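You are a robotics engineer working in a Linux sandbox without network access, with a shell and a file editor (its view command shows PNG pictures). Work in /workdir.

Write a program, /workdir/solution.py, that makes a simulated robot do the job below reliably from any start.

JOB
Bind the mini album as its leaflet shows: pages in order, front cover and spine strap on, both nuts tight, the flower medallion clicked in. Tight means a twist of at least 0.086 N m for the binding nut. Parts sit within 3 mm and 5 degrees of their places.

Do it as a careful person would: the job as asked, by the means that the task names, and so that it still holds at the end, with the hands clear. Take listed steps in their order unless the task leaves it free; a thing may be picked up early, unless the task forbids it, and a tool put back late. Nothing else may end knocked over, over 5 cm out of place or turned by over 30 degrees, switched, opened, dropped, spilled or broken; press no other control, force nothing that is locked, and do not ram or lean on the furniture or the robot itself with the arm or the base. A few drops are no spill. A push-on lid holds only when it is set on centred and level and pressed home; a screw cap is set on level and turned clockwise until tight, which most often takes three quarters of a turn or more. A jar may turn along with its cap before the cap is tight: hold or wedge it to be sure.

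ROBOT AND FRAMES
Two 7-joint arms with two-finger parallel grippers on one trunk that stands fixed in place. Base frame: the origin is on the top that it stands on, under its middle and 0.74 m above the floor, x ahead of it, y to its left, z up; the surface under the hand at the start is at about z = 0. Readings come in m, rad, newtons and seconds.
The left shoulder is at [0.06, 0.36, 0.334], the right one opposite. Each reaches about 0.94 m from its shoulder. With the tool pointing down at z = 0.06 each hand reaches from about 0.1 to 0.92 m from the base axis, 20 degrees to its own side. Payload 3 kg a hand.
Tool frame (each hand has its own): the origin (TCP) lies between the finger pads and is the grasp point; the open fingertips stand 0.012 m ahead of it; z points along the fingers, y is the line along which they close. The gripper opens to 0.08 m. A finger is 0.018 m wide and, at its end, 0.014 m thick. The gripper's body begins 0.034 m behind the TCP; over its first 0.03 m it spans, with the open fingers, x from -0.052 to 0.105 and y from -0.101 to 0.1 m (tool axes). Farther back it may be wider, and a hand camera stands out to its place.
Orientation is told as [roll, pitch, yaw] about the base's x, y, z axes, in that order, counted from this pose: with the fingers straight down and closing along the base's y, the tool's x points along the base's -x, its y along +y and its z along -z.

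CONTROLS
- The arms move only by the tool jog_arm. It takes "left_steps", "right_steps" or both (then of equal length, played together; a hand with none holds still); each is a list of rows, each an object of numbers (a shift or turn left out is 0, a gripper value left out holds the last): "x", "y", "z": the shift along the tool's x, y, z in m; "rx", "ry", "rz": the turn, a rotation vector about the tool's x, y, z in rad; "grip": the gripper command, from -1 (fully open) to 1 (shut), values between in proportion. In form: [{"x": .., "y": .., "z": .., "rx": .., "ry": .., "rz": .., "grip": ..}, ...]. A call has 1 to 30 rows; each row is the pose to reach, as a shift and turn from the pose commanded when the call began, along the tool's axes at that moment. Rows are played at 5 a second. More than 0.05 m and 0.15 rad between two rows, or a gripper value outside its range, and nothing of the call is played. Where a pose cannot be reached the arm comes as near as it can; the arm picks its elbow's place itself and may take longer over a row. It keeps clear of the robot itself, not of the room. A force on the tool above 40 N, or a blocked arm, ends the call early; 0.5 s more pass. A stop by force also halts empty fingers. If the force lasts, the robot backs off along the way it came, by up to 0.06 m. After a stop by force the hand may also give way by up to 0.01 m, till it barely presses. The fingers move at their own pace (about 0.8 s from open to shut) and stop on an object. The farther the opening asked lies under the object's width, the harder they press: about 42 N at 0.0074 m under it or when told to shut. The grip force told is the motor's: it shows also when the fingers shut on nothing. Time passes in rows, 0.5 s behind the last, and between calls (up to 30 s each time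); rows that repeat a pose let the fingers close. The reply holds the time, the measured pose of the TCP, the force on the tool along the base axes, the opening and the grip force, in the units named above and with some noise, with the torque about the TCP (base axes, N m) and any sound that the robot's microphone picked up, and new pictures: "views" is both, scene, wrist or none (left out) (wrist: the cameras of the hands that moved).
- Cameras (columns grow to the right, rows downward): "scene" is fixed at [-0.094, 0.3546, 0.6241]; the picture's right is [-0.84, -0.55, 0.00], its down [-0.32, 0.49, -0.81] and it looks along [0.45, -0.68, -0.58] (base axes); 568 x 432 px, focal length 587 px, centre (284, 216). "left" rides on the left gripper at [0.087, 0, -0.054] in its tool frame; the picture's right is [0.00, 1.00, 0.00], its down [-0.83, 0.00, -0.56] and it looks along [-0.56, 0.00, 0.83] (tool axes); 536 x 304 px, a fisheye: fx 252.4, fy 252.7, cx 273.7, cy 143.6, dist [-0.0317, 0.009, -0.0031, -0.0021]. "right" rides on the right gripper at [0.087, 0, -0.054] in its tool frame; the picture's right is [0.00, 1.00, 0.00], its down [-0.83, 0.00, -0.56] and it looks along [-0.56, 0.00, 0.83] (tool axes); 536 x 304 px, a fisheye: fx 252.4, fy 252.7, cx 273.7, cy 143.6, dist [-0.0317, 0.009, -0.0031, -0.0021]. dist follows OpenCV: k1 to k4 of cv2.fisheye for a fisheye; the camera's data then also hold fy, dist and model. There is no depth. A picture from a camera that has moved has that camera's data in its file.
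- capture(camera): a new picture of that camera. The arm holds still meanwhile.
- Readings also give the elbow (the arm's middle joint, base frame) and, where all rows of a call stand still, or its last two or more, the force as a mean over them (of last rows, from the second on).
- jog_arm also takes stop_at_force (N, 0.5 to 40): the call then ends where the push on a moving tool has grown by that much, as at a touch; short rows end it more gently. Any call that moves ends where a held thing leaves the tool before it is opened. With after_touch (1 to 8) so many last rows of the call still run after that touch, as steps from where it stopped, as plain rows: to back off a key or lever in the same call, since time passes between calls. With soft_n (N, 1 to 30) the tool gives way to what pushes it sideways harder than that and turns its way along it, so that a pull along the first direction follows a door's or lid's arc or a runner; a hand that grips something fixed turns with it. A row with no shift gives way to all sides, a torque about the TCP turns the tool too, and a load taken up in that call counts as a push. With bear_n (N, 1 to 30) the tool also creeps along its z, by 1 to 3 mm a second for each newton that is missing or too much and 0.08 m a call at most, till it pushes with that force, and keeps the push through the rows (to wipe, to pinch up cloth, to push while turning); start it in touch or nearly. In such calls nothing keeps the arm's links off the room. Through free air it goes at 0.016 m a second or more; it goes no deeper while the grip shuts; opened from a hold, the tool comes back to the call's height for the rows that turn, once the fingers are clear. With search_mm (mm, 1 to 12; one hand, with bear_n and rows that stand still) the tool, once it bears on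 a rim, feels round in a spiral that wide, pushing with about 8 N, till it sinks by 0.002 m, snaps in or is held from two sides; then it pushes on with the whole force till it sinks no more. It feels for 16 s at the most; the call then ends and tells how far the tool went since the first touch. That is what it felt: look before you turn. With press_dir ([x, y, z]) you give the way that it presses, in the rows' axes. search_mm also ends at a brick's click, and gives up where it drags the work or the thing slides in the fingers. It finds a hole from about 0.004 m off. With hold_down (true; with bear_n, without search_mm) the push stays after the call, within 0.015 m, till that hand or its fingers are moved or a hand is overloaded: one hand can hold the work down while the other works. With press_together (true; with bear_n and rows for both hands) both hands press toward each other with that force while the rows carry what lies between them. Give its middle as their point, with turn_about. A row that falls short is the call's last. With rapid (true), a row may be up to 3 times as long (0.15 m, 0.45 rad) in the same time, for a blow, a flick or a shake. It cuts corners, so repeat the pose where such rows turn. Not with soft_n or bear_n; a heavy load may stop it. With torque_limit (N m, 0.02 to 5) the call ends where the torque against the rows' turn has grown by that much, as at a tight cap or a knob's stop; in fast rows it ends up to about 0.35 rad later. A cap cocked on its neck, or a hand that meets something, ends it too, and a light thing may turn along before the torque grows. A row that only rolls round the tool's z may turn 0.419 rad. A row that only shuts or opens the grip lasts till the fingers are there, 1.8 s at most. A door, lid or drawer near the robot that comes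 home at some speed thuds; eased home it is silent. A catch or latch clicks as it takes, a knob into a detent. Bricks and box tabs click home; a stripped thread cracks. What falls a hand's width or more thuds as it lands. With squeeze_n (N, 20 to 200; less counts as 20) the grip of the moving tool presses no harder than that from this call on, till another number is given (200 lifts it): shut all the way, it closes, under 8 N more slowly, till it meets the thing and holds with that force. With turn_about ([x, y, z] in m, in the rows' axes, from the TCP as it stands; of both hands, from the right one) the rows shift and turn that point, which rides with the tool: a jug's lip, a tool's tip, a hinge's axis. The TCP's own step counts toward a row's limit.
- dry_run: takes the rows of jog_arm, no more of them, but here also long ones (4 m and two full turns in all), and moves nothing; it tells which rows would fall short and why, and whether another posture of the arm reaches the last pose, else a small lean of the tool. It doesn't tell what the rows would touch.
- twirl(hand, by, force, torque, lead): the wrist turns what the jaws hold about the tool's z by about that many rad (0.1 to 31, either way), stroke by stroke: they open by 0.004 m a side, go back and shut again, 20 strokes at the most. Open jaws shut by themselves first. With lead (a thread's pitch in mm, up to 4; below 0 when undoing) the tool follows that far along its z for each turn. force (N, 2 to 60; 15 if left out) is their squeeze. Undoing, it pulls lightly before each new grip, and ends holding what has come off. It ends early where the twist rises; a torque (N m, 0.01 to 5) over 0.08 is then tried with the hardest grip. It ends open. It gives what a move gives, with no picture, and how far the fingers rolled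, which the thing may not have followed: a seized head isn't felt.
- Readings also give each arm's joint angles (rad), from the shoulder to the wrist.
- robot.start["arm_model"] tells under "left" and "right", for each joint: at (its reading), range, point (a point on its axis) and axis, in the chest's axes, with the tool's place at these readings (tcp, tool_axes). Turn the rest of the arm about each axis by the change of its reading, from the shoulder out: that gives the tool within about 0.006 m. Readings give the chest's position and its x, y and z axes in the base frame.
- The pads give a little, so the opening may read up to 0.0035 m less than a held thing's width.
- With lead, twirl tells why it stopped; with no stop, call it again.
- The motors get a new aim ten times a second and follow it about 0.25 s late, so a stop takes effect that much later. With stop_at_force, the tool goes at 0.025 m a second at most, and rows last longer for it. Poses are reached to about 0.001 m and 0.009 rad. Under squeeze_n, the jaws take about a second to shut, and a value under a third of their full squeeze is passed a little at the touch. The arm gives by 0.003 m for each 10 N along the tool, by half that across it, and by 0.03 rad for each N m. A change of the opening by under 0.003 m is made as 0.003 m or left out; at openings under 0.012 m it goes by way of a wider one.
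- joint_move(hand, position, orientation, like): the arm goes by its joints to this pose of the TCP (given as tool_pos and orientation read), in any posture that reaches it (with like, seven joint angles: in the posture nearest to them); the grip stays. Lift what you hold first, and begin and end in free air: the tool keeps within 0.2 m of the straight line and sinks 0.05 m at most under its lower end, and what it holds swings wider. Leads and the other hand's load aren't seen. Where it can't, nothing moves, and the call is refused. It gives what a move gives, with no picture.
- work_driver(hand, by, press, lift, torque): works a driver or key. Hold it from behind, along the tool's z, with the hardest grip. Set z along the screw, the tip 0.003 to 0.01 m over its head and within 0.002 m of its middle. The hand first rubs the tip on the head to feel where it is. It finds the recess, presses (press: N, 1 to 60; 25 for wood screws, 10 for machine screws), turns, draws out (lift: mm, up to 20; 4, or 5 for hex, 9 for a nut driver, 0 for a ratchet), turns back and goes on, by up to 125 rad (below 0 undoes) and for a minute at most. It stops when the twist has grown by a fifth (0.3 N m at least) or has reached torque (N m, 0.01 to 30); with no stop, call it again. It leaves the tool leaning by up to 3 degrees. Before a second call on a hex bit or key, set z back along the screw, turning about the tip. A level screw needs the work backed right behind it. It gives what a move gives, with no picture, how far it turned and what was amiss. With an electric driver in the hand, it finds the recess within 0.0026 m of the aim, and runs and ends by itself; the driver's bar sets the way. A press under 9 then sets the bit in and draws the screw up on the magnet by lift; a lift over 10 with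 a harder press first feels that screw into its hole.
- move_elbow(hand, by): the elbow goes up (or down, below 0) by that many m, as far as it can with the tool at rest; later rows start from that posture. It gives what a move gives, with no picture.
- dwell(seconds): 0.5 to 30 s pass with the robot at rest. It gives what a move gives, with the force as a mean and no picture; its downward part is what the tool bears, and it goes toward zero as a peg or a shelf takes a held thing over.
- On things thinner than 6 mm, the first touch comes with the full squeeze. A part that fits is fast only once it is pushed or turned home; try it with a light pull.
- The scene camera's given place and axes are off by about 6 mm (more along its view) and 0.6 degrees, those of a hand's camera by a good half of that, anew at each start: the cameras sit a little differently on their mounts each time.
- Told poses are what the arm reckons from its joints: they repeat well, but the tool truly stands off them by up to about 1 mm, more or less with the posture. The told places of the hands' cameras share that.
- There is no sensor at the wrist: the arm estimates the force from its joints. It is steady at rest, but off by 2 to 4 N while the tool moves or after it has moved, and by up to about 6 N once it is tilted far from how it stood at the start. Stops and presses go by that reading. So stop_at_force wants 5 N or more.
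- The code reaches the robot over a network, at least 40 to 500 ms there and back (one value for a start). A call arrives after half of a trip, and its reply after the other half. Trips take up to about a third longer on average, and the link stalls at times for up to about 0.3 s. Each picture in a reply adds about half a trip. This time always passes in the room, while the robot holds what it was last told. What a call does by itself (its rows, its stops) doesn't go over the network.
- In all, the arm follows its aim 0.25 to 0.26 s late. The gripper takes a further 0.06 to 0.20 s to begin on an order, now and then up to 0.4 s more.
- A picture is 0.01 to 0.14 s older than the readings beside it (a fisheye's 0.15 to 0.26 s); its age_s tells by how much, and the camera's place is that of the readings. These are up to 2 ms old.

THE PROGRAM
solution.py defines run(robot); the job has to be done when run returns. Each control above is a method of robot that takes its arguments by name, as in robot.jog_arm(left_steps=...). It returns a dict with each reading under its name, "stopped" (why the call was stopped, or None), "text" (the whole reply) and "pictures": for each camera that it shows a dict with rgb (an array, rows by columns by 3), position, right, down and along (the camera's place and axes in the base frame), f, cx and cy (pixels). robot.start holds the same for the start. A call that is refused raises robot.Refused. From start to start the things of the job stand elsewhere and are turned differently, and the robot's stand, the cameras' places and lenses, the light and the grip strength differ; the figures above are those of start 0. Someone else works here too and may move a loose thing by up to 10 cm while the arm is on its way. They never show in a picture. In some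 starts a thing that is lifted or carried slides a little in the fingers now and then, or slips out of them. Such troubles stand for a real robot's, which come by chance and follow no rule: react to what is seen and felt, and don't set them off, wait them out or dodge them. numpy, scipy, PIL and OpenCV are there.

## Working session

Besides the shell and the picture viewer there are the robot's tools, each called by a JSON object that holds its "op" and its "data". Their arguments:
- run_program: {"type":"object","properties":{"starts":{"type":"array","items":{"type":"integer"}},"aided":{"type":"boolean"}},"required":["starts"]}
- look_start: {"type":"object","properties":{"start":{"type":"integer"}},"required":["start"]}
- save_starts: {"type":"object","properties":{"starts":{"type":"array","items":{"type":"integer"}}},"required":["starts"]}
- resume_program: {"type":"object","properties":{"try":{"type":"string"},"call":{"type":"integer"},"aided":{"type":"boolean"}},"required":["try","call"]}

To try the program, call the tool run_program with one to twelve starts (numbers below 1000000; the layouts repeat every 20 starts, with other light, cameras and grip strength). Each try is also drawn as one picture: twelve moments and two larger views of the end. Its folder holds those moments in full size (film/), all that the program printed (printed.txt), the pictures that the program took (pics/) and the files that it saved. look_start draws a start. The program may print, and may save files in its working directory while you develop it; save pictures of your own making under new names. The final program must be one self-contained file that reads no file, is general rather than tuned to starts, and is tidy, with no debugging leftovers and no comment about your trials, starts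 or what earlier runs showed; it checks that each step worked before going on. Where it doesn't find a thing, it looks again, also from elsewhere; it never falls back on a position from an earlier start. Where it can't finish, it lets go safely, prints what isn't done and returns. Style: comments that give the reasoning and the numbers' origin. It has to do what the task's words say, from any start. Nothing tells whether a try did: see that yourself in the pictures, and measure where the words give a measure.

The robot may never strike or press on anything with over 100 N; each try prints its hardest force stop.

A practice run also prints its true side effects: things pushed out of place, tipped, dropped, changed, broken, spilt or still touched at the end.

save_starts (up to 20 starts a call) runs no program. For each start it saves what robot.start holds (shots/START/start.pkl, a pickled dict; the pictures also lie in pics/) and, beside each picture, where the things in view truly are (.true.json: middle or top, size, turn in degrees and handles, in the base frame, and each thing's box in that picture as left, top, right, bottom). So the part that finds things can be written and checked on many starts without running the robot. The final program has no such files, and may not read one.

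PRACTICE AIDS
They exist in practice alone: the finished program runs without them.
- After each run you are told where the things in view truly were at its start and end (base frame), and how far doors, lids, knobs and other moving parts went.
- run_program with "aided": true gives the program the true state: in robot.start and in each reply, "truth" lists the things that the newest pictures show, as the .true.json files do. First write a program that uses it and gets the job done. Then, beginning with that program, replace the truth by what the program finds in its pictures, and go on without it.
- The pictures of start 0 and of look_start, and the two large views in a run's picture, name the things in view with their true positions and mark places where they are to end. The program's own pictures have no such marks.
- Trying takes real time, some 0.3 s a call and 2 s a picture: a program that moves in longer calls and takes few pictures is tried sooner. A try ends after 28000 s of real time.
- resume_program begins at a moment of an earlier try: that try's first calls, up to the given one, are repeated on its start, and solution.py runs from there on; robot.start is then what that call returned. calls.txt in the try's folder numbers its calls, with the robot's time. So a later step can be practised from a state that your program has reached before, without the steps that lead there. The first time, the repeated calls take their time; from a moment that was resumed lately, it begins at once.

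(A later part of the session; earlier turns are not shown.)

```bash
cd /workdir; cat s/f_find.py s/y_debug.py; cat res.py mk.sh
```

```text
# ------------------------------------------------------------------------------ finding things

LOOSE = [0.005, 0.005, 0.004, 0.1, 0.02, 0.02]  # how far off a card's first sighting may be
FLAT = [0.005, 0.005, 0.0003, 0.1, 0.002, 0.002]  # the same for one that is known to lie flat
# Hand poses (x, y, z, yaw, pitch) from which the left camera covers the top before the robot.
LEFT_VIEWS = [(0.30, 0.06, 0.2, 0, 0.5), (0.35, 0, 0.18, 0, 0.15), (0.35, -0.25, 0.18, 0, 0.15),
              (0.29, -0.27, 0.2, 0, 0.5), (0.28, -0.1, 0.2, 0, 0.5), (0.29, -0.15, 0.19, -1.5, 0.2),
              (0.22, -0.12, 0.19, -2.7, 0.2)]
# The right camera's are counted from the y of the rightmost card, as a wall may stand beyond it.
RIGHT_VIEWS = [(0.33, 0.06, 0.2, 0, 0.5), (0.35, 0.16, 0.18, 0, 0.15), (0.33, 0.28, 0.19, 0, 0.35),
               (0.3, 0.3, 0.19, 1.4, 0.2)]


def level(pose, z):
    """The frame at the same place and yaw, level and at height z."""
    x, y, _, yaw, _, _ = pose_of(pose)
    return frame([x, y, z, yaw])


def apart(a, b):
    """Distance of two frames as seen from above."""
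    return gap(a[:2, 3], b[:2, 3])


def turn_between(a, b):
    return pose_of(np.linalg.inv(a) @ b)[3]


def tilt_of(pose):
    return np.arccos(min(1, pose[2, 2]))


def hover(pose):
    return at_height(pose, max(CARRY_Z, pose[2] + 0.04))


class Lookout:
    """Both hands, and what their cameras have found."""

    def __init__(self, robot):
        self.robot = robot
        self.hands = self.left, self.right = Hand(robot, "left"), Hand(robot, "right")
        self.leads = {}  # for each loose part: where it may lie, likeliest first
        self.album = None  # the album's frame, on the table
        self.top = BACK  # the card that lies uppermost on it
        self.bound = 0  # how many nuts are tight; they go on in the order of POSTS
        self.boards = []  # points on the kit's boards
        self.views = []
        self.viewpoints = {self.left: LEFT_VIEWS}

    def go(self, hand, pose, opening=None):
        other = self.right if hand is self.left else self.left
        if not (other.park() and hand.travel(pose, opening)):
            raise Trouble(f"the {hand.side} hand did not get to {np.round(pose[:4], 2).tolist()}")

    def look_round(self, hand, poses):
        for pose in poses:
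            try:
                self.go(hand, np.r_[pose, 0], None if hand.load else 0.08)
                yield hand.look()
            except Trouble as trouble:
                print("Skipping a viewpoint:", trouble)

    @staticmethod
    def scan(views, part, z):
        """Sightings of a part in wide views: (merit, view, pose), best first."""
        return sorted(((merit, view, pose) for view in views
                       for merit, pose in locate(view, part, (0.3, view.place[1]), (0.24, 0.3), z)),
                      key=lambda sighting: -sighting[0])

    def first_look(self, hand):
        """Look round with one hand, and calibrate its camera on the cards that it sees."""
        views, sightings = list(self.look_round(hand, self.viewpoints[hand])), {}
        for part in [BACK] + CARDS:
            seen = [(view, pose) for merit, view, pose in self.scan(views, part, part.rest) if merit > 1.8]
            seen = [(view, pose) for view, pose in seen
                    if apart(pose, seen[0][1]) < 0.011 and abs(turn_between(pose, seen[0][1])) < 0.1]
            if seen:
                sightings[part] = seen
        if not sightings:
            raise Trouble(f"the {hand.side} camera sees no card")
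        hand.calibrate(sightings)
        for view in views:
            view.remount(hand.mount)
        self.views += views
        for part, ((view, pose), *_) in sightings.items():
            self.leads.setdefault(part, [part.shape.fit([view], pose, LOOSE)[0]])

    def survey(self):
        for hand in self.hands:
            hand.park()
        self.first_look(self.left)
        row = sorted((self.leads[part][0] for part in CARDS if part in self.leads), key=lambda pose: pose[1, 3])
        if not row:
            raise Trouble("the pages are not to be found")
        for hand in self.hands:
            hand.row = row[-1]
        self.viewpoints[self.right] = np.add(RIGHT_VIEWS, [0, row[0][1, 3], 0, 0, 0])
        self.first_look(self.right)
        back = next(chain(self.leads.pop(BACK, []), self.search(BACK, self.left.row[:2, 3])), None)
        if back is None:
            raise Trouble("the back cover is not to be found")
        self.album = level(back, 0)
        for part in (STRAP, MEDALLION, NUT):
            leads = []
            for _, _, pose in self.scan(self.views, part, part.rest):
                if all(apart(pose, other) > 0.012 for other in leads):
                    leads.append(pose)
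            self.leads[part] = leads[:4]
        self.boards = [pose[:3, 3] for part, leads in self.leads.items() for pose in leads[:1 + (part is NUT)]]

    def views_round(self, place):
        """New pictures from all viewpoints, those nearest to the place first."""
        for hand in self.hands:
            yield from self.look_round(hand, sorted(self.viewpoints[hand], key=lambda pose: gap(pose, place)))

    def search(self, part, near):
        """Look for a part again, on the top or where the kit presents it; yields what may be it."""
        for view in self.views_round(near):
            seen = [sighting for z in (part.thickness, part.rest) for sighting in self.scan([view], part, z)]
            poses = [pose for _, _, pose in sorted(seen, key=lambda sighting: -sighting[0])]
            yield from [pose for pose in poses if self.is_loose(part, pose)][:2]

    def is_loose(self, part, pose):
        return part is not NUT or all(gap(pose[:2, 3], apply(self.album, post)) > 0.012
                                      for post in POSTS[:self.bound])

    def sight(self, view, part, lead):
        """The likeliest sighting of the part around a lead, or None."""
        # On the album the strap shows no dark holes, as the posts fill them.
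        allowance = 0.4 * (part is STRAP and apart(lead, self.album) < 0.03)
        for z in (lead[2, 3], part.thickness, part.rest):
            found = [(merit - 4 * apart(pose, lead), pose)
                     for merit, pose in locate(view, part, lead[:2, 3], (0.15, 0.15), z, allowance)
                     if self.is_loose(part, pose)]
            if found:
                pose = max(found, key=lambda sighting: sighting[0])[1]
                if part.period < 4:  # of the yaws at which it looks the same, keep the lead's
                    turn = turn_between(pose, lead)
                    pose = pose @ frame([0, 0, 0, np.round(turn / part.period) * part.period if part.period else turn])
                return pose
        return None

    def sightings(self, hand, over, part, lead):
        """Close sightings (view, pose) of a part: from over it, from beside it, from higher up."""
        for shift in ((0, 0, 0), (0, 0.05, 0), (0, -0.05, 0), (0, 0, 0.05)):
            stand = np.r_[apply(frame(over[:4]), shift), over[3:]]
            if hand.can(stand):
                self.go(hand, stand, part.opening)
                view = hand.look()
                pose = self.sight(view, part, lead)
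                if pose is not None:
                    lead = pose
                    yield view, pose

    @staticmethod
    def measure(part, sightings):
        """A small part's pose from two sightings, or None if they do not show that part."""
        turn = 0.1 if part.period else FIXED
        tilts = {MEDALLION: [0.3, 0.3], STRAP: [0.1, FIXED]}.get(part, [FIXED, FIXED])
        pose, share = part.shape.triangulate(sightings, [0.01, 0.01, 0.01, turn, *tilts])
        if len(sightings) < 2 or share < 0.5 or not part.thickness - 0.004 < pose[2, 3] < 0.05:
            return None
        if tilt_of(pose) > 0.13:
            return pose
        # That it lies level, and at the kit's height if it is near that, is surer than two pictures.
        z = part.rest if abs(pose[2, 3] - part.rest) < 0.0015 else pose[2, 3]
        return part.shape.fit([sightings[0][0]], level(pose, z), [0.002, 0.002, FIXED, turn, FIXED, FIXED])[0]

    def look_at_album(self, hand, yaw):
        """A close picture of the whole album, from beside it if a long load would hide it."""
        over = frame(np.r_[self.album[:3, 3], yaw])
        for side in (0.09, -0.09) if hand.load and hand.load.period else (0, 0.05, -0.05):
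            for ahead in (0.02, 0):
                pose = np.r_[apply(over, [ahead, side, CARRY_Z]), yaw, 0, 0]
                if hand.can(pose):
                    self.go(hand, pose)
                    return hand.look()
        raise Trouble("the album cannot be looked at")

    def see_album(self, view):
        """Measure the album by its top card."""
        last = level(self.album, self.top.seat)
        guesses = [level(pose, self.top.seat) for _, pose in
                   locate(view, self.top, last[:2, 3], (0.16, 0.16), self.top.seat)]
        pose, share = self.top.shape.best_fit([view], guesses + [last], FLAT)
        if share < 0.5:
            raise Trouble("the album is not where it was")
        self.album = level(pose, 0)

    def find_album(self, hand, yaw):
        """Look at the album, and again from the right place if it has been moved."""
        for _ in range(3):
            last, view = self.album, self.look_at_album(hand, yaw)
            self.see_album(view)
            if apart(last, self.album) < 0.02:
                return view
        raise Trouble("the album keeps moving")

    def search_album(self):
        for view in self.views_round(self.album[:2, 3]):
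            with suppress(Trouble):
                return self.see_album(view)
        print("The album's top card is hidden.")

# ---- debugging only
import pickle, json, time, os
LOG=open('log.txt','w')
_print=print
def log(*a): _print(*a,file=LOG,flush=True)
def mm(x): return np.round(np.asarray(x)*1000,1).tolist()
TRUTH={}; COUNT=[0]
def tnote(rep):
    seen={}
    for t in rep.get('truth') or []: seen.setdefault(t['name'],[]).append(t)
    TRUTH.update(seen)
def tshow(*names): return [(n[:12],t['centre'],t['yaw']+90,t['tilt']) for n in names for t in TRUTH.get(n,[])]
def _look(self):
    self.reading=self.robot.dwell(seconds=0.5)
    rep=self.robot.capture(camera=self.side); tnote(rep); COUNT[0]+=1
    pickle.dump(dict(pic=rep['pictures'][self.side],truth=rep.get('truth'),cmd=self.pose,side=self.side,meas=self.measured(),mount=self.mount,held=self.held,load=self.load and self.load.name),open('v%03d.pkl'%COUNT[0],'wb'))
    log('  v%03d'%COUNT[0],'t%.0f'%self.reading['time'],self.side,mm(self.measured()),'q3 %.2f'%self.read('joint angles')[2],'open',self.read('opening'),'F',self.read('contact_force'),'Mz',self.read('moment')[2],'g',self.read('finger_force'))
    return View(rep['pictures'][self.side],self.measured(),self.mount)
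Hand.look=_look
def spy(cls,name,show):
    f=getattr(cls,name)
    def g(self,*a,**k):
        r=f(self,*a,**k); log(name,*show(self,r,*a)); return r
    setattr(cls,name,g)
spy(Hand,'calibrate',lambda s,r,a:(mm(s.mount),{p.name[:3]:len(v) for p,v in a.items()}))
spy(Hand,'see_load',lambda s,r,*a:(s.load.name,'held',mm(pose_of(s.held)),'at',mm(pose_of(r)),'share %.2f'%SHARE[0],near(s.load,r)))
spy(Lookout,'see_album',lambda s,r,*a:(mm(pose_of(s.album)[[0,1,3]]),'share %.2f'%SHARE[0],near(BACK,s.album)))
SHARE=[0]
_bf=Shape.best_fit
def bf(self,*a):
    r=_bf(self,*a); SHARE[0]=r[1]; return r
Shape.best_fit=bf
def near(part,pose):
    ts=[t for n in TRUTH for t in TRUTH[n] if part.name.split()[-1] in n and (part.name.split()[-1]!='cover' or part.name in n) and 'board' not in n]
    if not ts or pose is None: return ''
    t=min(ts,key=lambda t:gap(t['centre'],pose[:2,3])); return 'T',mm(t['centre']),round(wrap(np.radians(t['yaw']+90))*1000),t['tilt'],mm(t['foot_top_z'])
spy(Job,'close_in',lambda s,r,p,l:(p.name,r is not None and (r[0].side,mm(pose_of(r[1])[3:5]),mm(pose_of(r[2])),near(p,r[2]))))
spy(Job,'slide',lambda s,r,g:(mm(pose_of(g)[[0,1,3]]),))
spy(Shape,'triangulate',lambda s,r,*a:(mm(pose_of(r[0])),r[1]))
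spy(Lookout,'sight',lambda s,r,v,p,l:(p.name,r is not None and mm(pose_of(r))))
def print(*a): _print(*a); log('PRINT',*a)
PARTS={p.name:p for p in [BACK,STRAP,NUT,MEDALLION]+CARDS}
def checkpoint(J,name):
    r=J.robot.dwell(seconds=0.5)
    L=lambda x: None if x is None else np.round(x,6).tolist()
    st=dict(time=r['time'],leads={p.name:[L(x) for x in l] for p,l in J.leads.items()},album=L(J.album),top=J.top.name,bound=J.bound,boards=L(J.boards),count=COUNT[0],
        hands=[dict(mount=L(h.mount),row=L(h.row),pose=L(h.pose),held=L(h.held),origin=L(h.origin),load=h.load and h.load.name,vp=L(J.viewpoints[h])) for h in J.hands],model={k:J.model[k] for k in J.model})
    json.dump(st,open('cp_%s.json'%name,'w')); log('CHECKPOINT',name,r['time'])
def restore(robot,st):
    for k,v in st['model'].items(): robot.start.setdefault(k,v)
    robot.start.update(st['model'])
    J=Job(robot); J.model=st['model']; A=lambda x: None if x is None else np.array(x)
    J.leads={PARTS[n]:[A(x) for x in l] for n,l in st['leads'].items()}; J.album=A(st['album']); J.top=PARTS[st['top']]; J.bound=st['bound']; J.boards=A(st['boards']); COUNT[0]=st['count']
    for h,s in zip(J.hands,st['hands']):
        h.mount,h.row,h.pose,h.held,h.load=A(s['mount']),A(s['row']),A(s['pose']),A(s['held']),PARTS.get(s['load']); J.viewpoints[h]=A(s['vp']); h.origin=A(s['origin'])
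    return J
_init=Job.__init__
def init(J,robot):
    tnote(robot.start); _init(J,robot); J.model=json.loads(json.dumps({k:robot.start[k] for k in ('arm_model','chest position')},default=lambda x:x.tolist()))
Job.__init__=init
def _sv(s,r):
    for p,l in s.leads.items(): log(p.name,[mm(pose_of(x)[:4]) for x in l])
    checkpoint(s,'survey'); return ()
spy(Lookout,'survey',_sv)
spy(Job,'put_in',lambda s,r,p,*a:(checkpoint(s,p.name.split()[p in (STRAP,NUT,MEDALLION)]+(str(s.bound) if p is NUT else '')),))
_jog=Arm.jog
def jog(self,poses,grips=None,**o):
    r=_jog(self,poses,grips,**o)
    extra=[l for l in self.reading['text'].split('\n') if not l.startswith(('left','right','chest','time','stops'))]
    extra=[l for l in extra if not l.startswith('stopped')]
    if not r or extra: log('  JOG',r,(self.reading['stopped'] or '')[11:70],mm(poses[-1]),mm(self.measured()),self.read('contact_force'),extra)
    return r
Arm.jog=jog
def scene(robot,*names):
    tnote(robot.capture(camera='scene')); return [(t['centre'],t['yaw']) for n in names for t in TRUTH.get(n,[])]

def nutinfo():
    a=TRUTH['album back cover'][0]; return a['yaw'],[((t['yaw']-a['yaw'])%360,t['centre'][2]) for t in TRUTH.get('binding nut',[]) if gap(t['centre'],a['centre'])<.05]
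spy(Job,'see_swing',lambda s,r,v:('%.2f'%r,)+(('T %.2f'%wrap(np.radians(nutinfo()[0]+90)-pose_of(s.album)[3]),nutinfo()[1]) if TRUTH else ()))
spy(Job,'turn_nut',lambda s,r,t:(t,r))
_clear=Arm.clear
def clear(self,poses):
    r=_clear(self,poses)
    if not r: log('  NOTCLEAR',self.side,mm(poses[0]),mm(poses[-1]))
    return r
Arm.clear=clear
"""res.py RUN CHECKPOINT zscript : builds solution.py with the state embedded; prints the call to resume at"""
import sys,glob,json,subprocess,re
d=sorted(glob.glob('/workdir/runs/%s*'%sys.argv[1]))[0]
st=json.load(open(f'{d}/cp_{sys.argv[2]}.json'))
subprocess.run(['./mk.sh',sys.argv[3]])
open('/workdir/solution.py','a').write('\nSTATE=%r\n'%st)
L=[l for l in open(d+'/calls.txt') if 'dwell' in l]
def t(l): return float(l.split()[1])
print(d.split('/')[-1],st['time'],min(L,key=lambda l:abs(t(l)-st['time'])))
#!/bin/bash
cd /workdir
cat s/[a-h]_*.py s/y_debug.py $1 > solution.py
cat >> solution.py <<'X'

_run=run
def run(robot):
    import traceback
    try: _run(robot)
    except Exception: log(traceback.format_exc()); _print('FAILED',traceback.format_exc()[-300:])
X
```

```bash
cd /workdir; for s in 14 0 13; do echo "=== $s"; grep -n -E "NOTCLEAR|JOG|PRINT|CHECKP|^slide" runs/038_start$s/log.txt | cut -c1-220 | head -40; done
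```

```text
=== 14
22:CHECKPOINT survey 130.7
28:slide [289.7, -323.4, -1633.3]
37:PRINT A step did not work out: the right hand did not get to [0.29, -0.32, 0.06, -1.64]
48:PRINT A step did not work out: the right hand did not get to [0.29, -0.32, 0.06, -1.63]
59:PRINT A step did not work out: the right hand did not get to [0.29, -0.32, 0.06, -1.64]
70:PRINT A step did not work out: the right hand did not get to [0.29, -0.32, 0.06, -1.64]
81:PRINT A step did not work out: the right hand did not get to [0.29, -0.32, 0.06, -1.63]
92:PRINT A step did not work out: the right hand did not get to [0.29, -0.32, 0.06, -1.64]
103:PRINT A step did not work out: the right hand did not get to [0.29, -0.32, 0.06, -1.64]
104:PRINT Giving up, as seven attempts have failed. Not done: red page, green page, yellow page, purple page, front cover, spine strap, first nut, second nut, flower medallion
=== 0
22:CHECKPOINT survey 127.2
28:slide [261.2, -200.4, -3010.9]
34:PRINT A step did not work out: the right hand did not get to [0.25, -0.11, 0.06, -3.0]
42:PRINT A step did not work out: the right hand did not get to [0.25, -0.11, 0.06, -3.0]
50:PRINT A step did not work out: the right hand did not get to [0.25, -0.11, 0.06, -3.01]
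58:PRINT A step did not work out: the right hand did not get to [0.25, -0.11, 0.06, -3.0]
66:PRINT A step did not work out: the right hand did not get to [0.25, -0.11, 0.06, -3.0]
74:PRINT A step did not work out: the right hand did not get to [0.25, -0.11, 0.06, -2.99]
82:PRINT A step did not work out: the right hand did not get to [0.25, -0.11, 0.07, -3.0]
83:PRINT Giving up, as seven attempts have failed. Not done: red page, green page, yellow page, purple page, front cover, spine strap, first nut, second nut, flower medallion
=== 13
22:CHECKPOINT survey 125.0
41:CHECKPOINT red 198.2
60:CHECKPOINT green 264.3
79:CHECKPOINT yellow 329.8
91:  JOG False row 4 (left hand): the force on the tool changed by as much [182.5, -70.7, 29.0, -2842.3, -7.6, -4.6] [182.6, -70.9, 34.2, -2836.0, -2.0, -5.0] [-0.2, 2.5, 1.8] []
101:CHECKPOINT purple 404.9
120:PRINT A step did not work out: the front cover lies beside its place
131:CHECKPOINT front 517.8
148:  JOG False row 4 (left hand): the force on the tool changed by as much [187.9, -100.4, 32.7, -2850.2, -241.0, 1.0] [187.1, -101.3, 34.8, -2857.0, -242.0, 0.0] [0.0, 0.4, 1.3] []
151:  JOG False row 5 (left hand): the force on the tool changed by as much [187.1, -101.3, 32.7, -2857.0, -242.0, 0.0] [187.3, -101.0, 35.0, -2857.0, -244.0, 0.0] [0.3, 1.3, 2.1] []
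154:  JOG False row 5 (left hand): the force on the tool changed by as much [187.3, -101.0, 32.7, -2857.0, -244.0, 0.0] [187.3, -101.7, 35.1, -2857.0, -244.0, 0.0] [0.1, 1.6, 2.5] []
162:CHECKPOINT strap 618.9
284:CHECKPOINT nut1 955.1
301:  JOG False row 6 (left hand): the force on the tool changed by as much [216.7, -93.8, 38.0, -1273.1, -348.0, -7.0] [216.7, -94.5, 40.1, -1270.0, -352.0, -5.0] [-0.3, 0.0, 0.1] []
312:PRINT A step did not work out: the right hand did not get to [0.22, -0.09, 0.06, 0.3]
323:PRINT A step did not work out: the right hand did not get to [0.22, -0.09, 0.06, 0.3]
334:PRINT A step did not work out: the right hand did not get to [0.22, -0.09, 0.06, 0.3]
345:PRINT A step did not work out: the right hand did not get to [0.22, -0.09, 0.06, 0.3]
356:PRINT A step did not work out: the right hand did not get to [0.22, -0.09, 0.06, 0.3]
367:PRINT A step did not work out: the right hand did not get to [0.22, -0.09, 0.06, 0.3]
378:PRINT A step did not work out: the right hand did not get to [0.22, -0.09, 0.06, 0.3]
379:PRINT Giving up, as seven attempts have failed. Not done: second nut, flower medallion
```

```bash
cd /workdir; cat s/b_view.py s/c_shapes.py; cat lay.py | head -40; cat t23.py
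```

```text
# ------------------------------------------------------------------------------------ pictures

CAMERA = np.array([-0.087, 0, 0.054])  # its place on the hand, from the robot's data sheet


class View:
    """A picture of a hand camera (fisheye), with the geometry to measure in it."""

    def __init__(self, picture, hand_pose, mount):
        # The camera's place follows from the hand's reading, so that seeing and moving share
        # their errors.
        self.hand = frame(hand_pose)
        self.told = Rotation.from_matrix(np.array([picture["right"], picture["down"], picture["along"]]).T)
        self.focal = np.array([picture["f"], picture["fy"]])
        self.centre = np.array([picture["cx"], picture["cy"]])
        self.distortion = np.r_[picture["dist"][::-1], 1]
        self.remount(mount)
        # On a logarithmic scale a shadow only adds a constant; the 12 keeps the grain of dark
        # pixels small. The grey top fills most of any picture and gives the colour cast.
        shades = np.log(picture["rgb"].astype(np.float32) + 12)
        tints = (shades - shades.mean(2, keepdims=True))[(picture["rgb"].min(2) > 40)
                                                         & (picture["rgb"].max(2) < 240)][::7]
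        cast = np.zeros(3, np.float32)
        for radius in (0.25, 0.15, 0.1, 0.06, 0.06):
            near = np.linalg.norm(tints - cast, axis=1) < radius
            cast = np.median(tints[near], axis=0) if near.any() else cast
        self.shades = shades - cast

    def remount(self, mount):
        """Correct the camera's nominal pose by a shift on the hand and a turn about its own axes."""
        self.place = apply(self.hand, CAMERA + mount[:3])
        self.axes = (self.told * Rotation.from_rotvec(mount[3:])).as_matrix()

    def project(self, points):
        local = (points - self.place) @ self.axes
        sideways = np.hypot(local[..., 0], local[..., 1]) + 1e-12
        angle = np.arctan2(sideways, local[..., 2])
        scale = angle * np.polyval(self.distortion, np.minimum(angle, 1.3) ** 2) / sideways
        return local[..., :2] * scale[..., None] * self.focal + self.centre

    def sample(self, points):
        """Log colours at a two-dimensional array of points, and which of them are in view."""
        pixels = self.project(points).astype(np.float32)
        height, width = self.shades.shape[:2]
        seen = (pixels > 1).all(-1) & (pixels[..., 0] < width - 2) & (pixels[..., 1] < height - 2)
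        seen &= np.linalg.norm((pixels - self.centre) / self.focal, axis=-1) < 0.98  # image circle
        return cv2.remap(self.shades, pixels, None, cv2.INTER_CUBIC, borderMode=cv2.BORDER_REPLICATE), seen


FIXED = 1e-5  # the spread of an unknown that is not to change


def solve(residuals, spread):
    """Robust least squares. Residuals come in standard deviations; `spread` is how far each
    unknown is expected to be from zero."""
    spread = np.asarray(spread, float)
    x = np.zeros(len(spread))
    for turn in range(8):
        miss = residuals(x)
        slopes = np.array([residuals(x + d) - miss for d in np.eye(len(x)) * 1e-6]).T / 1e-6
        tolerance = max(2.0, np.median(np.abs(miss)) * 0.7 ** turn * 3)
        weights = 1 / (1 + (miss / tolerance) ** 2)
        normal = slopes.T @ (weights[:, None] * slopes) + np.diag(spread ** -2)
        x -= np.linalg.solve(normal, slopes.T @ (weights * miss) + x / spread ** 2)
    return x


def line(start, end, count, normal, weight=1.0):
    """Edge features (x, y, z, normal x, normal y, weight) along a straight edge, in mm."""
    return [(*(np.add(start, np.subtract(end, start) * t)), 0, *normal, weight)
            for t in (np.arange(count) + 0.5) / count]


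def circle(x, y, radius, count, weight=1.0, z=0):
    angles = np.arange(count) * 2 * np.pi / count
    return [(x + radius * c, y + radius * s, z, c, s, weight) for c, s in zip(np.cos(angles), np.sin(angles))]


def outline(x, y, along, across, weight):
    return (line((-x, y), (x, y), along, (0, 1), weight) + line((-x, -y), (x, -y), along, (0, -1), weight)
            + line((x, -y), (x, y), across, (1, 0), weight) + line((-x, -y), (-x, y), across, (-1, 0), weight))


class Shape:
    """What a part shows on its top face: spots (motifs, holes) and edges, in mm from its middle.

    A spot is (x, y, radius, +1 if lighter than its ground or -1 if darker, weight).
    """

    def __init__(self, spots, edges):
        self.spots = np.array(spots, float).reshape(-1, 5) * [MM, MM, MM, 1, 1]
        self.edges = np.array(edges, float).reshape(-1, 6) * [MM, MM, MM, 1, 1, 1]

    def find_spots(self, view, pose):
        """Where the spots' centres appear, in the part's frame, and which were found."""
        steps = np.linspace(-1.8, 1.8, 25)
        patch = np.dstack([*np.meshgrid(steps, steps), np.zeros((25, 25))]).reshape(-1, 3)
        reach = np.linalg.norm(patch, axis=1)
        centres = np.c_[self.spots[:, :2], np.zeros(len(self.spots))]
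        for _ in range(2):
            points = centres[:, None] + patch * self.spots[:, 2, None, None]
            shades, seen = view.sample(apply(pose, points))
            grey = np.exp(shades).mean(2)
            ring = (reach > 1.35) & (reach < 1.8)
            # The ground is a slope, as the hand's own soft shadow often crosses the part.
            terms = np.c_[patch[:, :2], np.ones(len(patch))]
            ground = np.linalg.lstsq(terms[ring], np.log(grey[:, ring]).T, rcond=None)[0].T @ terms.T
            signal = (grey / np.exp(ground) - 1) * self.spots[:, 3, None]
            peak = np.percentile(signal[:, reach < 1.2], 92, axis=1)
            mass = np.clip(signal - 0.3 * peak[:, None], 0, None) * (reach < 1.4)
            centres = (mass[..., None] * points).sum(1) / (mass.sum(1)[:, None] + 1e-12)
        found = seen.all(1) & (peak > 0.02) & (peak > 1.5 * np.median(np.abs(signal[:, ring]), axis=1))
        return centres, found

    def find_edges(self, view, pose, reach):
        """Where the edges appear, within `reach` along their normals, and which were found."""
        normals = np.c_[self.edges[:, 3:5], np.zeros(len(self.edges))]
        tangents = np.cross([0, 0, 1], normals)
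        steps = np.linspace(-1, 1, 41) * (reach + MM)
        points = self.edges[:, None, :3] + normals[:, None] * steps[:, None]
        strips = [view.sample(apply(pose, points + tangents[:, None] * t * MM)) for t in (-0.7, 0, 0.7)]
        colours = np.mean([np.exp(shades) for shades, _ in strips], axis=0)
        slope = np.linalg.norm(np.gradient(colours, axis=1), axis=2) / colours.mean((1, 2))[:, None]
        slope = cv2.GaussianBlur(slope, (0, 1), 0.25 * MM / (steps[1] - steps[0]))
        crest = (slope > np.roll(slope, 1, 1)) & (slope >= np.roll(slope, -1, 1))
        crest[:, [0, -1]] = False
        merit = slope * crest * np.exp(-(steps / reach) ** 2)
        rows, best = np.arange(len(slope)), merit.argmax(1).clip(1, 39)
        before, top, after = (slope[rows, best + k] for k in (-1, 0, 1))
        shift = steps[best] + (steps[1] - steps[0]) * (after - before) / (4 * top - 2 * before - 2 * after + 1e-12)
        found = strips[1][1].all(1) & crest[rows, best] & (top / (steps[1] - steps[0]) * MM > 0.06)
        return self.edges[:, :3] + normals * shift[:, None], found

    def matches(self, view, pose, reach=1.5 * MM):
        """Each feature found as: model point, its pixel, and the weighted pixel direction in
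        which it counts. Also the share of all features that lie where the pose puts them."""
        points, pixels, ways, good = [], [], [], []
        if len(self.spots):
            seen_at, found = self.find_spots(view, pose)
            model = np.c_[self.spots[:, :2], np.zeros(len(found))]
            for way in np.eye(2):
                points.append(model[found])
                pixels.append(view.project(apply(pose, seen_at[found])))
                ways.append(way * self.spots[found, 4:])
            good.append(found & (self.slack(view, pose, model, seen_at) < 1))
        seen_at, found = self.find_edges(view, pose, reach)
        model, along = self.edges[:, :3], np.c_[-self.edges[:, 4], self.edges[:, 3], 0 * found] * MM
        tangent = view.project(apply(pose, model + along)) - view.project(apply(pose, model))
        across = tangent[:, ::-1] * [1, -1] / np.linalg.norm(tangent, axis=1)[:, None]
        points.append(model[found])
        pixels.append(view.project(apply(pose, seen_at[found])))
        ways.append((across * self.edges[:, 5:])[found])
        good.append(found & (self.slack(view, pose, model, seen_at) < 1))
        return np.vstack(points), np.vstack(pixels), np.vstack(ways), np.concatenate(good).mean()

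    @staticmethod
    def slack(view, pose, model, seen_at):
        """Misfit in units of what counts as a match: 0.6 mm or 0.8 pixels, whichever is more."""
        pixels = np.linalg.norm(view.project(apply(pose, model)) - view.project(apply(pose, seen_at)), axis=1)
        return np.minimum(pixels / 0.8, np.linalg.norm(model - seen_at, axis=1) / (0.6 * MM))

    def fit(self, views, pose, spread):
        """The pose that fits the views best, near the given one, and the share that matches.

        `spread` tells how far off the given pose may be: in the part's x, y, z, yaw, pitch, roll.
        """
        change = np.zeros(6)
        for reach in (3 * MM, 1.5 * MM, MM):
            found = [self.matches(view, pose @ frame(change), reach) for view in views]
            if sum(len(f[0]) for f in found) < 6:
                return pose, 0.0
            change = solve(lambda x: misfit(views, found, pose @ frame(x)), spread)
        pose = pose @ frame(change)
        return pose, min(self.matches(view, pose, MM)[3] for view in views)

    def best_fit(self, views, guesses, spread):
        """The best of the fits from several guesses, as a fit only finds what is within 3 mm."""
        best = guesses[0], 0.0
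        for guess in guesses:
            pose, share = self.fit(views, guess, spread)
            if share > best[1] + 0.1:  # the likelier guesses come first
                best = pose, share
            if best[1] > 0.85:
                break
        return best

    def triangulate(self, sightings, spread):
        """The one pose that explains several sightings (view, pose), and its share."""
        views, found = zip(*((view, self.matches(view, pose)) for view, pose in sightings))
        pose = sightings[0][1]
        return self.fit(views, pose @ frame(solve(lambda x: misfit(views, found, pose @ frame(x)), spread)), spread)


class GlassFace(Shape):
    """A disc of glass in a brass rim: on each ray from its middle, the edge is where the picture
    first turns yellow. That holds even when the disc leans."""

    def find_edges(self, view, pose, reach):
        normals = np.c_[self.edges[:, 3:5], np.zeros(len(self.edges))]
        steps = np.linspace(-9, 7, 49) * MM
        shades, seen = view.sample(apply(pose, self.edges[:, None, :3] + normals[:, None] * steps[:, None]))
        yellow = cv2.GaussianBlur(shades[..., 1] - shades[..., 2], (0, 1), 1.0)
        yellow -= np.median(yellow[:, :8])
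        peak = np.minimum(yellow.max(1), 0.5)
        yellow -= 0.5 * peak[:, None]
        rows, first = np.arange(len(yellow)), (yellow > 0).argmax(1)
        before, after = yellow[rows, first - 1], yellow[rows, first]
        shift = steps[first] - (steps[1] - steps[0]) * after / (after - before + 1e-9)
        return self.edges[:, :3] + normals * shift[:, None], seen.all(1) & (peak > 0.2) & (first > 0)


def misfit(views, found, pose):
    """Residuals of matched features; a good one is placed to about 0.25 pixels."""
    return np.concatenate([((view.project(apply(pose, points)) - pixels) * ways).sum(1) / 0.25
                           for view, (points, pixels, ways, _) in zip(views, found)])

from tools import *
for s in range(20):
    T=truth(s); o=f'L{s:2d}'
    def g(n): return [t for t in T if t['name']==n]
    for n,k in (('album back cover','B'),('album front cover','F'),('binding nut','N'),('spine strap','S'),('flower medallion','M')):
        seen=[]
        for t in g(n):
            c=t['centre']
            if any(np.hypot(c[0]-q[0],c[1]-q[1])<.004 for q in seen): continue
            seen.append(c)
            o+=f" {k}({c[0]:.3f},{c[1]:.3f}"+(f",{(t['yaw']+90+180)%360-180:.0f})" if k in 'BFS' else ')')
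    print(o)
from dev import *
import types,time
def layout(s):
    T=truth(s)
    for d in RUNS:
        if int(d.split('start')[-1])%20==s and os.path.exists(d+'/T.json'):
            T=T+[t for l in json.load(open(d+'/T.json')).values() for t in l]
    def g(n):
        o=[]
        for t in T:
            if t['name']==n and all(gap(t['centre'],q['centre'])>.01 for q in o): o.append(t)
        return o
    f=lambda t,z: frame([*t['centre'][:2],z,np.radians(t['yaw']+90)])
    F=f(g('album front cover')[0],.019)
    P={CARDS[i]:[F@frame([0,k*.088,0])] for i,k in ((0,-2),(1,2),(2,-1),(3,1),(4,0))}
    P[STRAP]=[f(g('spine strap')[0],.018)]; P[NUT]=[f(t,.02) for t in g('binding nut')]; P[MEDALLION]=[f(g('flower medallion')[0],.0236)]
    J=Job(types.SimpleNamespace(start=load(s))); J.leads=P; J.album=f(g('album back cover')[0],0)
    J.boards=[p[:3,3] for l in P.values() for p in l]
    for h in J.hands: h.row=P[CARDS[1]][0]
    return J
if __name__=='__main__':
  for s in range(20):
    J=layout(s); o='L%2d'%s; t=time.time()
    def go(hand,pose,*a): raise KeyError(hand.side,np.round(pose,2))
    J.go=go; sl=J.slide
    def slide(goal):
        global o
        try: sl(goal)
        except KeyError as e: o+=' SLIDE %s by %s'%(e.args,np.round(pose_of(goal)-pose_of(J.album),2)[[0,1,3]])
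        J.album=goal
    J.slide=slide; J.make_room(); o+=' %.1fs'%(time.time()-t)
    for part in CARDS+[STRAP,NUT,MEDALLION]:
        for i,p in enumerate(J.leads[part]):
            J.bound=i; r=J.option(part,p,J.album)
            o+=' %s:%s'%(part.name[:3],'----' if r is None else r[0].side[0]+('%.0f/%.2f'%tuple(pose_of(p@r[1])[3:5]*[57.3,1])).replace('/0.00','').replace('/-0.00',''))
    for post in POSTS:
        try: h,p=J.upright(post,J.album,NUT_TURNS); o+=' S:%s%.0f'%(h.side[0],p[3]*57.3)
        except Trouble: o+=' S:----'
    print(o)
```

```bash
cd /workdir; sed -n 22,50p runs/038_start14/log.txt | cut -c1-240; echo; sed -n 22,44p runs/038_start0/log.txt | cut -c1-240; echo;  sed -n 284,325p runs/038_start13/log.txt | cut -c1-240; cat dev.py
```

```text
CHECKPOINT survey 130.7
survey
  v012 t144 left [252.4, -293.6, 64.9, -1630.0, -248.0, 6.0] q3 0.62 open 0.0237 F [0.3, -0.6, -1.1] Mz -0.1 g 0.2
see_album [230.0, -324.4, -1634.1] share 0.97 ('T', [230.0, -324.0, 12.0], -1641, 0, [0.0, 24.0])
  v013 t162 left [312.2, -292.8, 64.4, -1634.0, -249.0, 0.0] q3 0.65 open 0.0237 F [0.0, -1.9, -1.8] Mz -0.11 g 0.0
see_album [290.0, -323.6, -1643.5] share 0.97 ('T', [290.0, -324.0, 12.0], -1641, 0, [0.0, 24.0])
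slide [289.7, -323.4, -1633.3]
  v014 t176 right [412.2, -517.5, 66.6, -47.0, 293.0, 4.0] q3 -0.03 open 0.0722 F [-1.0, -0.6, -0.2] Mz -0.02 g 0.2
sight red page [416.7, -515.4, 18.1, -58.5, -3.1, -1.1]
close_in red page ('right', [0.0, 300.0], [416.7, -515.4, 18.1, -58.5, 0.0, 0.0], ('T', [417.0, -516.0, 17.0], -52, 0, [16.0, 19.0]))
  v015 t189 right [412.9, -515.0, 27.8, -56.0, 299.0, 0.0] q3 -0.04 open 0.057 F [-0.3, 0.1, 0.6] Mz 0.08 g 17.8
see_load red page held [6.4, 0.8, -7.6, -3.1, -298.7, 2.2] at [416.8, -514.4, 18.6, -58.9, 0.3, 1.3] share 0.93 ('T', [417.0, -515.0, 17.0], -52, 0, [16.0, 19.0])
  v016 t199 right [377.7, -350.2, 64.8, -1635.0, 2.0, -5.0] q3 -0.05 open 0.057 F [-0.2, -0.8, 0.9] Mz 0.04 g 18.2
see_album [289.7, -323.0, -1641.0] share 0.88 ('T', [290.0, -324.0, 12.0], -1641, 0, [0.0, 24.0])
see_load red page held [6.2, 0.6, -7.7, -2.5, -296.2, 0.5] at [377.9, -356.4, 57.1, -1635.9, -294.2, -4.7] share 0.90 ('T', [378.0, -357.0, 56.0], -1641, 17, [40.0, 72.0])
PRINT A step did not work out: the right hand did not get to [0.29, -0.32, 0.06, -1.64]
  v017 t225 left [289.9, -270.0, 199.7, -4.0, 501.0, 0.0] q3 0.78 open 0.0799 F [1.3, -1.5, -1.6] Mz -0.17 g 0.0
see_album [289.3, -323.0, -1640.5] share 0.97 ('T', [290.0, -324.0, 12.0], -1641, 0, [0.0, 24.0])
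  v018 t237 right [412.4, -515.4, 67.1, -54.0, 298.0, 2.0] q3 -0.06 open 0.0722 F [-0.5, 0.1, 1.4] Mz 0.14 g 0.1
sight red page [416.5, -515.6, 18.2, -55.8, -1.9, 0.6]
close_in red page ('right', [0.0, 300.0], [416.5, -515.6, 18.2, -55.8, 0.0, 0.0], ('T', [417.0, -516.0, 17.0], -52, 0, [16.0, 19.0]))
  v019 t250 right [412.5, -515.3, 27.4, -63.0, 298.0, 2.0] q3 -0.07 open 0.057 F [-1.6, 0.9, 0.8] Mz 0.25 g 17.6
see_load red page held [6.6, 0.7, -7.2, -6.8, -299.0, -0.4] at [416.8, -514.9, 18.6, -70.0, -1.0, -0.5] share 0.93 ('T', [416.0, -516.0, 17.0], -70, 0, [16.0, 19.0])
  v020 t260 right [377.8, -348.6, 64.7, -1634.0, 0.0, 0.0] q3 -0.08 open 0.057 F [-1.6, -0.3, -0.7] Mz -0.15 g 17.2
see_album [290.0, -323.1, -1641.5] share 0.93 ('T', [290.0, -324.0, 12.0], -1641, 0, [0.0, 24.0])
see_load red page held [6.6, 0.5, -7.3, -7.0, -298.3, -3.4] at [377.9, -355.2, 57.4, -1641.0, -298.3, -3.4] share 0.88 ('T', [377.0, -355.0, 56.0], -1641, 17, [41.0, 72.0])
PRINT A step did not work out: the right hand did not get to [0.29, -0.32, 0.06, -1.63]
  v021 t289 left [290.0, -270.1, 200.1, 0.0, 503.0, 2.0] q3 0.82 open 0.0799 F [3.0, -1.7, -1.1] Mz -0.16 g 0.1
see_album [289.5, -322.8, -1641.1] share 0.97 ('T', [290.0, -324.0, 12.0], -1641, 0, [0.0, 24.0])

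CHECKPOINT survey 127.2
survey
  v012 t140 left [295.4, -236.5, 65.2, 127.0, 4.0, -2.0] q3 0.58 open 0.0239 F [0.9, -1.3, 2.6] Mz 0.03 g 0.1
see_album [261.5, -219.4, -3012.4] share 0.88 ('T', [261.0, -221.0, 12.0], -3019, 0, [0.0, 24.0])
  v013 t154 left [295.5, -217.6, 65.0, 133.0, 0.0, 0.0] q3 0.57 open 0.0236 F [1.6, -1.0, 2.3] Mz 0.0 g 0.1
see_album [260.8, -201.0, -3001.7] share 0.88 ('T', [260.0, -202.0, 12.0], -3002, 0, [0.0, 24.0])
slide [261.2, -200.4, -3010.9]
  v014 t167 right [430.0, -427.2, 67.1, 26.0, -251.0, -2.0] q3 0.17 open 0.072 F [0.8, -2.2, -0.6] Mz -0.06 g 0.2
sight red page [434.5, -426.6, 18.2, 24.7, 1.9, -2.7]
close_in red page ('right', [0.0, -250.0], [434.5, -426.6, 18.2, 24.7, 0.0, 0.0], ('T', [434.0, -427.0, 17.0], 35, 0, [16.0, 19.0]))
  v015 t180 right [430.8, -426.0, 26.9, 26.0, -251.0, -2.0] q3 -0.07 open 0.0571 F [0.6, 1.0, -1.0] Mz 0.16 g 20.1
see_load red page held [1.6, 0.6, -9.4, -2.4, 251.6, 1.2] at [434.7, -425.3, 18.2, 23.1, 0.6, -0.1] share 0.88 ('T', [434.0, -426.0, 17.0], 17, 0, [16.0, 19.0])
PRINT A step did not work out: the right hand did not get to [0.25, -0.11, 0.06, -3.0]
  v016 t206 left [289.7, -150.1, 190.1, -1501.0, 203.0, -4.0] q3 0.72 open 0.0799 F [0.1, -0.5, 2.3] Mz -0.02 g 0.1
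see_album [260.7, -201.9, -3001.8] share 1.00 ('T', [260.0, -202.0, 12.0], -3002, 0, [0.0, 24.0])
  v017 t218 right [430.8, -426.1, 66.7, 28.0, -251.0, -2.0] q3 0.90 open 0.072 F [-0.8, 0.2, -1.5] Mz 0.22 g 0.1
sight red page [434.9, -426.9, 18.1, 24.1, -0.8, -2.9]
close_in red page ('right', [0.0, -250.0], [434.9, -426.9, 18.1, 24.1, 0.0, 0.0], ('T', [434.0, -427.0, 17.0], 35, 0, [16.0, 19.0]))
  v018 t230 right [430.9, -426.8, 27.1, 28.0, -248.0, 2.0] q3 0.85 open 0.0571 F [1.1, -1.2, -0.9] Mz 0.24 g 20.3
see_load red page held [1.2, 0.5, -9.4, -3.9, 248.6, -4.0] at [434.3, -426.2, 18.3, 24.7, 0.6, -1.1] share 0.93 ('T', [434.0, -427.0, 17.0], 35, 0, [16.0, 19.0])
PRINT A step did not work out: the right hand did not get to [0.25, -0.11, 0.06, -3.0]
  v019 t256 left [289.7, -150.0, 190.3, -1501.0, 203.0, -4.0] q3 0.74 open 0.0799 F [-0.6, -1.6, 1.4] Mz 0.11 g 0.0
see_album [260.8, -201.9, -3001.3] share 0.97 ('T', [260.0, -202.0, 12.0], -3002, 0, [0.0, 24.0])

CHECKPOINT nut1 955.1
put_in None
  v122 t961 left [109.8, -225.3, 65.7, -1311.0, -353.0, 3.0] q3 0.23 open 0.03 F [-1.8, 1.0, 1.6] Mz 0.12 g 0.0
sight binding nut [109.3, -225.8, 20.0, -0.0, -0.0, -0.0]
  v123 t964 left [157.8, -212.4, 65.8, -1311.0, -353.0, 3.0] q3 0.23 open 0.03 F [-2.4, -1.1, -0.3] Mz 0.05 g 0.2
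sight binding nut False
  v124 t969 left [110.0, -225.1, 115.9, -1311.0, -353.0, 3.0] q3 0.39 open 0.03 F [-1.2, 0.0, -0.5] Mz 0.02 g 0.1
sight binding nut [109.8, -225.7, 20.0, -0.0, -0.0, -0.0]
triangulate [109.5, -225.6, 20.1, 0.0, -0.0, -0.0] 0.7692307692307693
close_in binding nut ('left', [-1309.0, -350.0], [109.3, -225.8, 20.0, 0.0, -0.0, -0.0], ('T', [110.0, -225.0, 14.0], 2531, 0, [8.0, 20.0]))
  v125 t980 left [109.8, -225.7, 25.1, -1307.0, -351.0, -3.0] q3 0.12 open 0.0151 F [-1.4, -0.6, -0.2] Mz 0.1 g 20.4
see_load binding nut held [-1.4, -0.2, -4.9, 1322.5, 86.9, 340.5] at [109.7, -226.1, 20.0, 0.0, -0.0, -0.0] share 1.00 ('T', [110.0, -225.0, 14.0], 2531, 0, [8.0, 20.0])
  v126 t987 left [186.1, -101.2, 65.0, -1265.0, 2.0, 0.0] q3 0.60 open 0.0151 F [-0.9, -0.4, -0.9] Mz 0.02 g 19.9
see_album [180.5, -83.0, -2842.6] share 0.75 ('T', [181.0, -82.0, 12.0], -2845, 0, [0.0, 24.0])
see_load binding nut held [-1.4, -0.2, -4.9, 1322.5, 86.9, 340.5] at [185.5, -99.9, 60.1, 57.6, 87.4, 342.5] share 1.00 ('T', [185.0, -97.0, 55.0], 2548, 20, [46.0, 64.0])
  v127 t994 left [217.8, -92.9, 57.4, -1271.0, -354.0, 0.0] q3 -0.27 open 0.0151 F [-1.5, -0.7, -0.5] Mz 0.1 g 20.4
see_load binding nut held [-1.4, -0.2, -4.9, 1322.5, 86.9, 340.5] at [217.7, -93.3, 52.4, 37.0, -3.5, -2.2] share 1.00 ('T', [218.0, -92.0, 46.0], 2566, 0, [40.0, 52.0])
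  JOG False row 6 (left hand): the force on the tool changed by as much [216.7, -93.8, 38.0, -1273.1, -348.0, -7.0] [216.7, -94.5, 40.1, -1270.0, -352.0, -5.0] [-0.3, 0.0, 0.1] []
  v128 t1001 left [216.8, -94.5, 40.1, -1270.0, -352.0, -5.0] q3 -0.28 open 0.0151 F [-0.3, 0.5, 1.6] Mz -0.07 g 19.7
see_load binding nut held [-1.4, -0.2, -4.9, 1322.5, 86.9, 340.5] at [216.7, -94.9, 35.0, 36.3, 1.6, -1.5] share 1.00 ('T', [217.0, -93.0, 28.0], 2583, 0, [23.0, 34.0])
  v129 t1010 left [217.1, -94.4, 77.0, 37.0, 4.0, -2.0] q3 -0.05 open 0.03 F [-1.2, -1.2, 1.0] Mz -0.05 g 0.0
sight binding nut [217.1, -93.8, 34.0, 36.3, -0.0, 0.0]
  v130 t1014 left [215.2, -44.8, 77.2, 37.0, 4.0, -2.0] q3 -0.06 open 0.03 F [1.3, -1.0, -2.4] Mz -0.07 g 0.0
sight binding nut [217.7, -94.4, 34.0, 36.3, -0.0, -0.0]
triangulate [216.4, -93.8, 35.0, 36.3, -0.0, 0.0] 0.9230769230769231
close_in binding nut ('left', [0.0, 0.0], [216.2, -93.9, 35.0, 36.3, -0.0, 0.0], ('T', [217.0, -93.0, 28.0], 2583, 0, [22.0, 34.0]))
  v131 t1026 right [199.7, -79.1, 63.6, 298.0, 2.0, -7.0] q3 0.80 open 0.08 F [1.5, -1.2, 3.2] Mz 0.19 g 0.1
see_album [179.5, -82.6, -2846.0] share 0.81 ('T', [180.0, -83.0, 12.0], -2845, 0, [0.0, 24.0])
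PRINT A step did not work out: the right hand did not get to [0.22, -0.09, 0.06, 0.3]
  v132 t1044 left [220.3, -119.5, 189.6, -2700.0, 204.0, -2.0] q3 -0.26 open 0.0796 F [1.7, -0.5, -0.1] Mz 0.09 g 0.1
see_album [179.6, -83.4, -2847.1] share 0.88 ('T', [180.0, -83.0, 12.0], -2845, 0, [0.0, 24.0])
  v133 t1053 left [216.6, -93.3, 78.3, 35.0, -2.0, -3.0] q3 -0.38 open 0.03 F [-0.5, 1.5, 0.7] Mz 0.09 g 0.0
sight binding nut [216.3, -93.8, 35.0, 36.3, -0.0, 0.0]
  v134 t1056 left [215.0, -43.6, 78.3, 35.0, -2.0, -3.0] q3 -0.40 open 0.03 F [-0.8, -1.7, 0.2] Mz -0.03 g 0.0
sight binding nut [216.6, -93.4, 35.0, 36.3, -0.0, -0.0]
triangulate [217.1, -93.8, 34.3, 36.3, -0.0, 0.0] 0.9230769230769231
close_in binding nut ('left', [0.0, 0.0], [217.0, -93.8, 34.3, 36.3, -0.0, 0.0], ('T', [217.0, -93.0, 28.0], 2583, 0, [22.0, 34.0]))
  v135 t1068 right [199.4, -79.4, 64.0, 295.0, -2.0, -3.0] q3 0.43 open 0.08 F [2.0, -2.1, 2.0] Mz 0.15 g 0.1
see_album [179.5, -82.9, -2845.2] share 0.78 ('T', [180.0, -83.0, 12.0], -2845, 0, [0.0, 24.0])
PRINT A step did not work out: the right hand did not get to [0.22, -0.09, 0.06, 0.3]
  v136 t1085 left [220.0, -119.5, 189.6, -2701.0, 200.0, -2.0] q3 -0.95 open 0.08 F [-0.4, 1.0, -1.3] Mz -0.07 g 0.2
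see_album [179.3, -83.1, -2846.1] share 0.81 ('T', [180.0, -83.0, 12.0], -2845, 0, [0.0, 24.0])
from tools import *
import os,re
for f in sorted(glob.glob('/workdir/s/[a-g]_*.py')): exec(open(f).read())
RUNS=sorted(glob.glob('/workdir/runs/015_*')+glob.glob('/workdir/runs/02[01]_*'))
NAMES=['green','purple','navy','yellow','red']
def TT(d):
    T=json.load(open(d+'/T.json')); o={}
    P=sorted(T['album page']+T['album front cover'],key=lambda t:-t['centre'][1])
    def f(t,z): return frame([t['centre'][0],t['centre'][1],z,np.radians(t['yaw']+90)])
    for n,t in zip(NAMES,P): o[n]=[f(t,.019 if n=='navy' else .0184)]
    o['back']=[f(T['album back cover'][0],.0027)]
    o['nut']=[f(t,.020) for t in T.get('binding nut',[])]
    o['strap']=[f(T['spine strap'][0],.018)]
    o['medallion']=[f(t,t['centre'][2]+.007) for t in T['flower medallion'][:1]]
    return o
def views(d,pat='.*'):
    for f in sorted(glob.glob(d+'/*.pkl')):
        n=os.path.basename(f)[:-4]
        if re.fullmatch(pat,n): yield n,pk(d,n)
def rgb8(sh): return np.clip(np.exp(sh)-12,0,255).astype(np.uint8)

def V(p,m=np.zeros(6)): return View(p['pic'],p.get('meas',p.get('cmd')),m)
np.set_printoptions(precision=2,suppress=True,linewidth=170)
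def PV(d,n):
    p=pk(d,n); return V(p,p['mount'])
def run_dir(n,s=''): return sorted(glob.glob('/workdir/runs/%03d_*%s'%(n,s)))[0]
```

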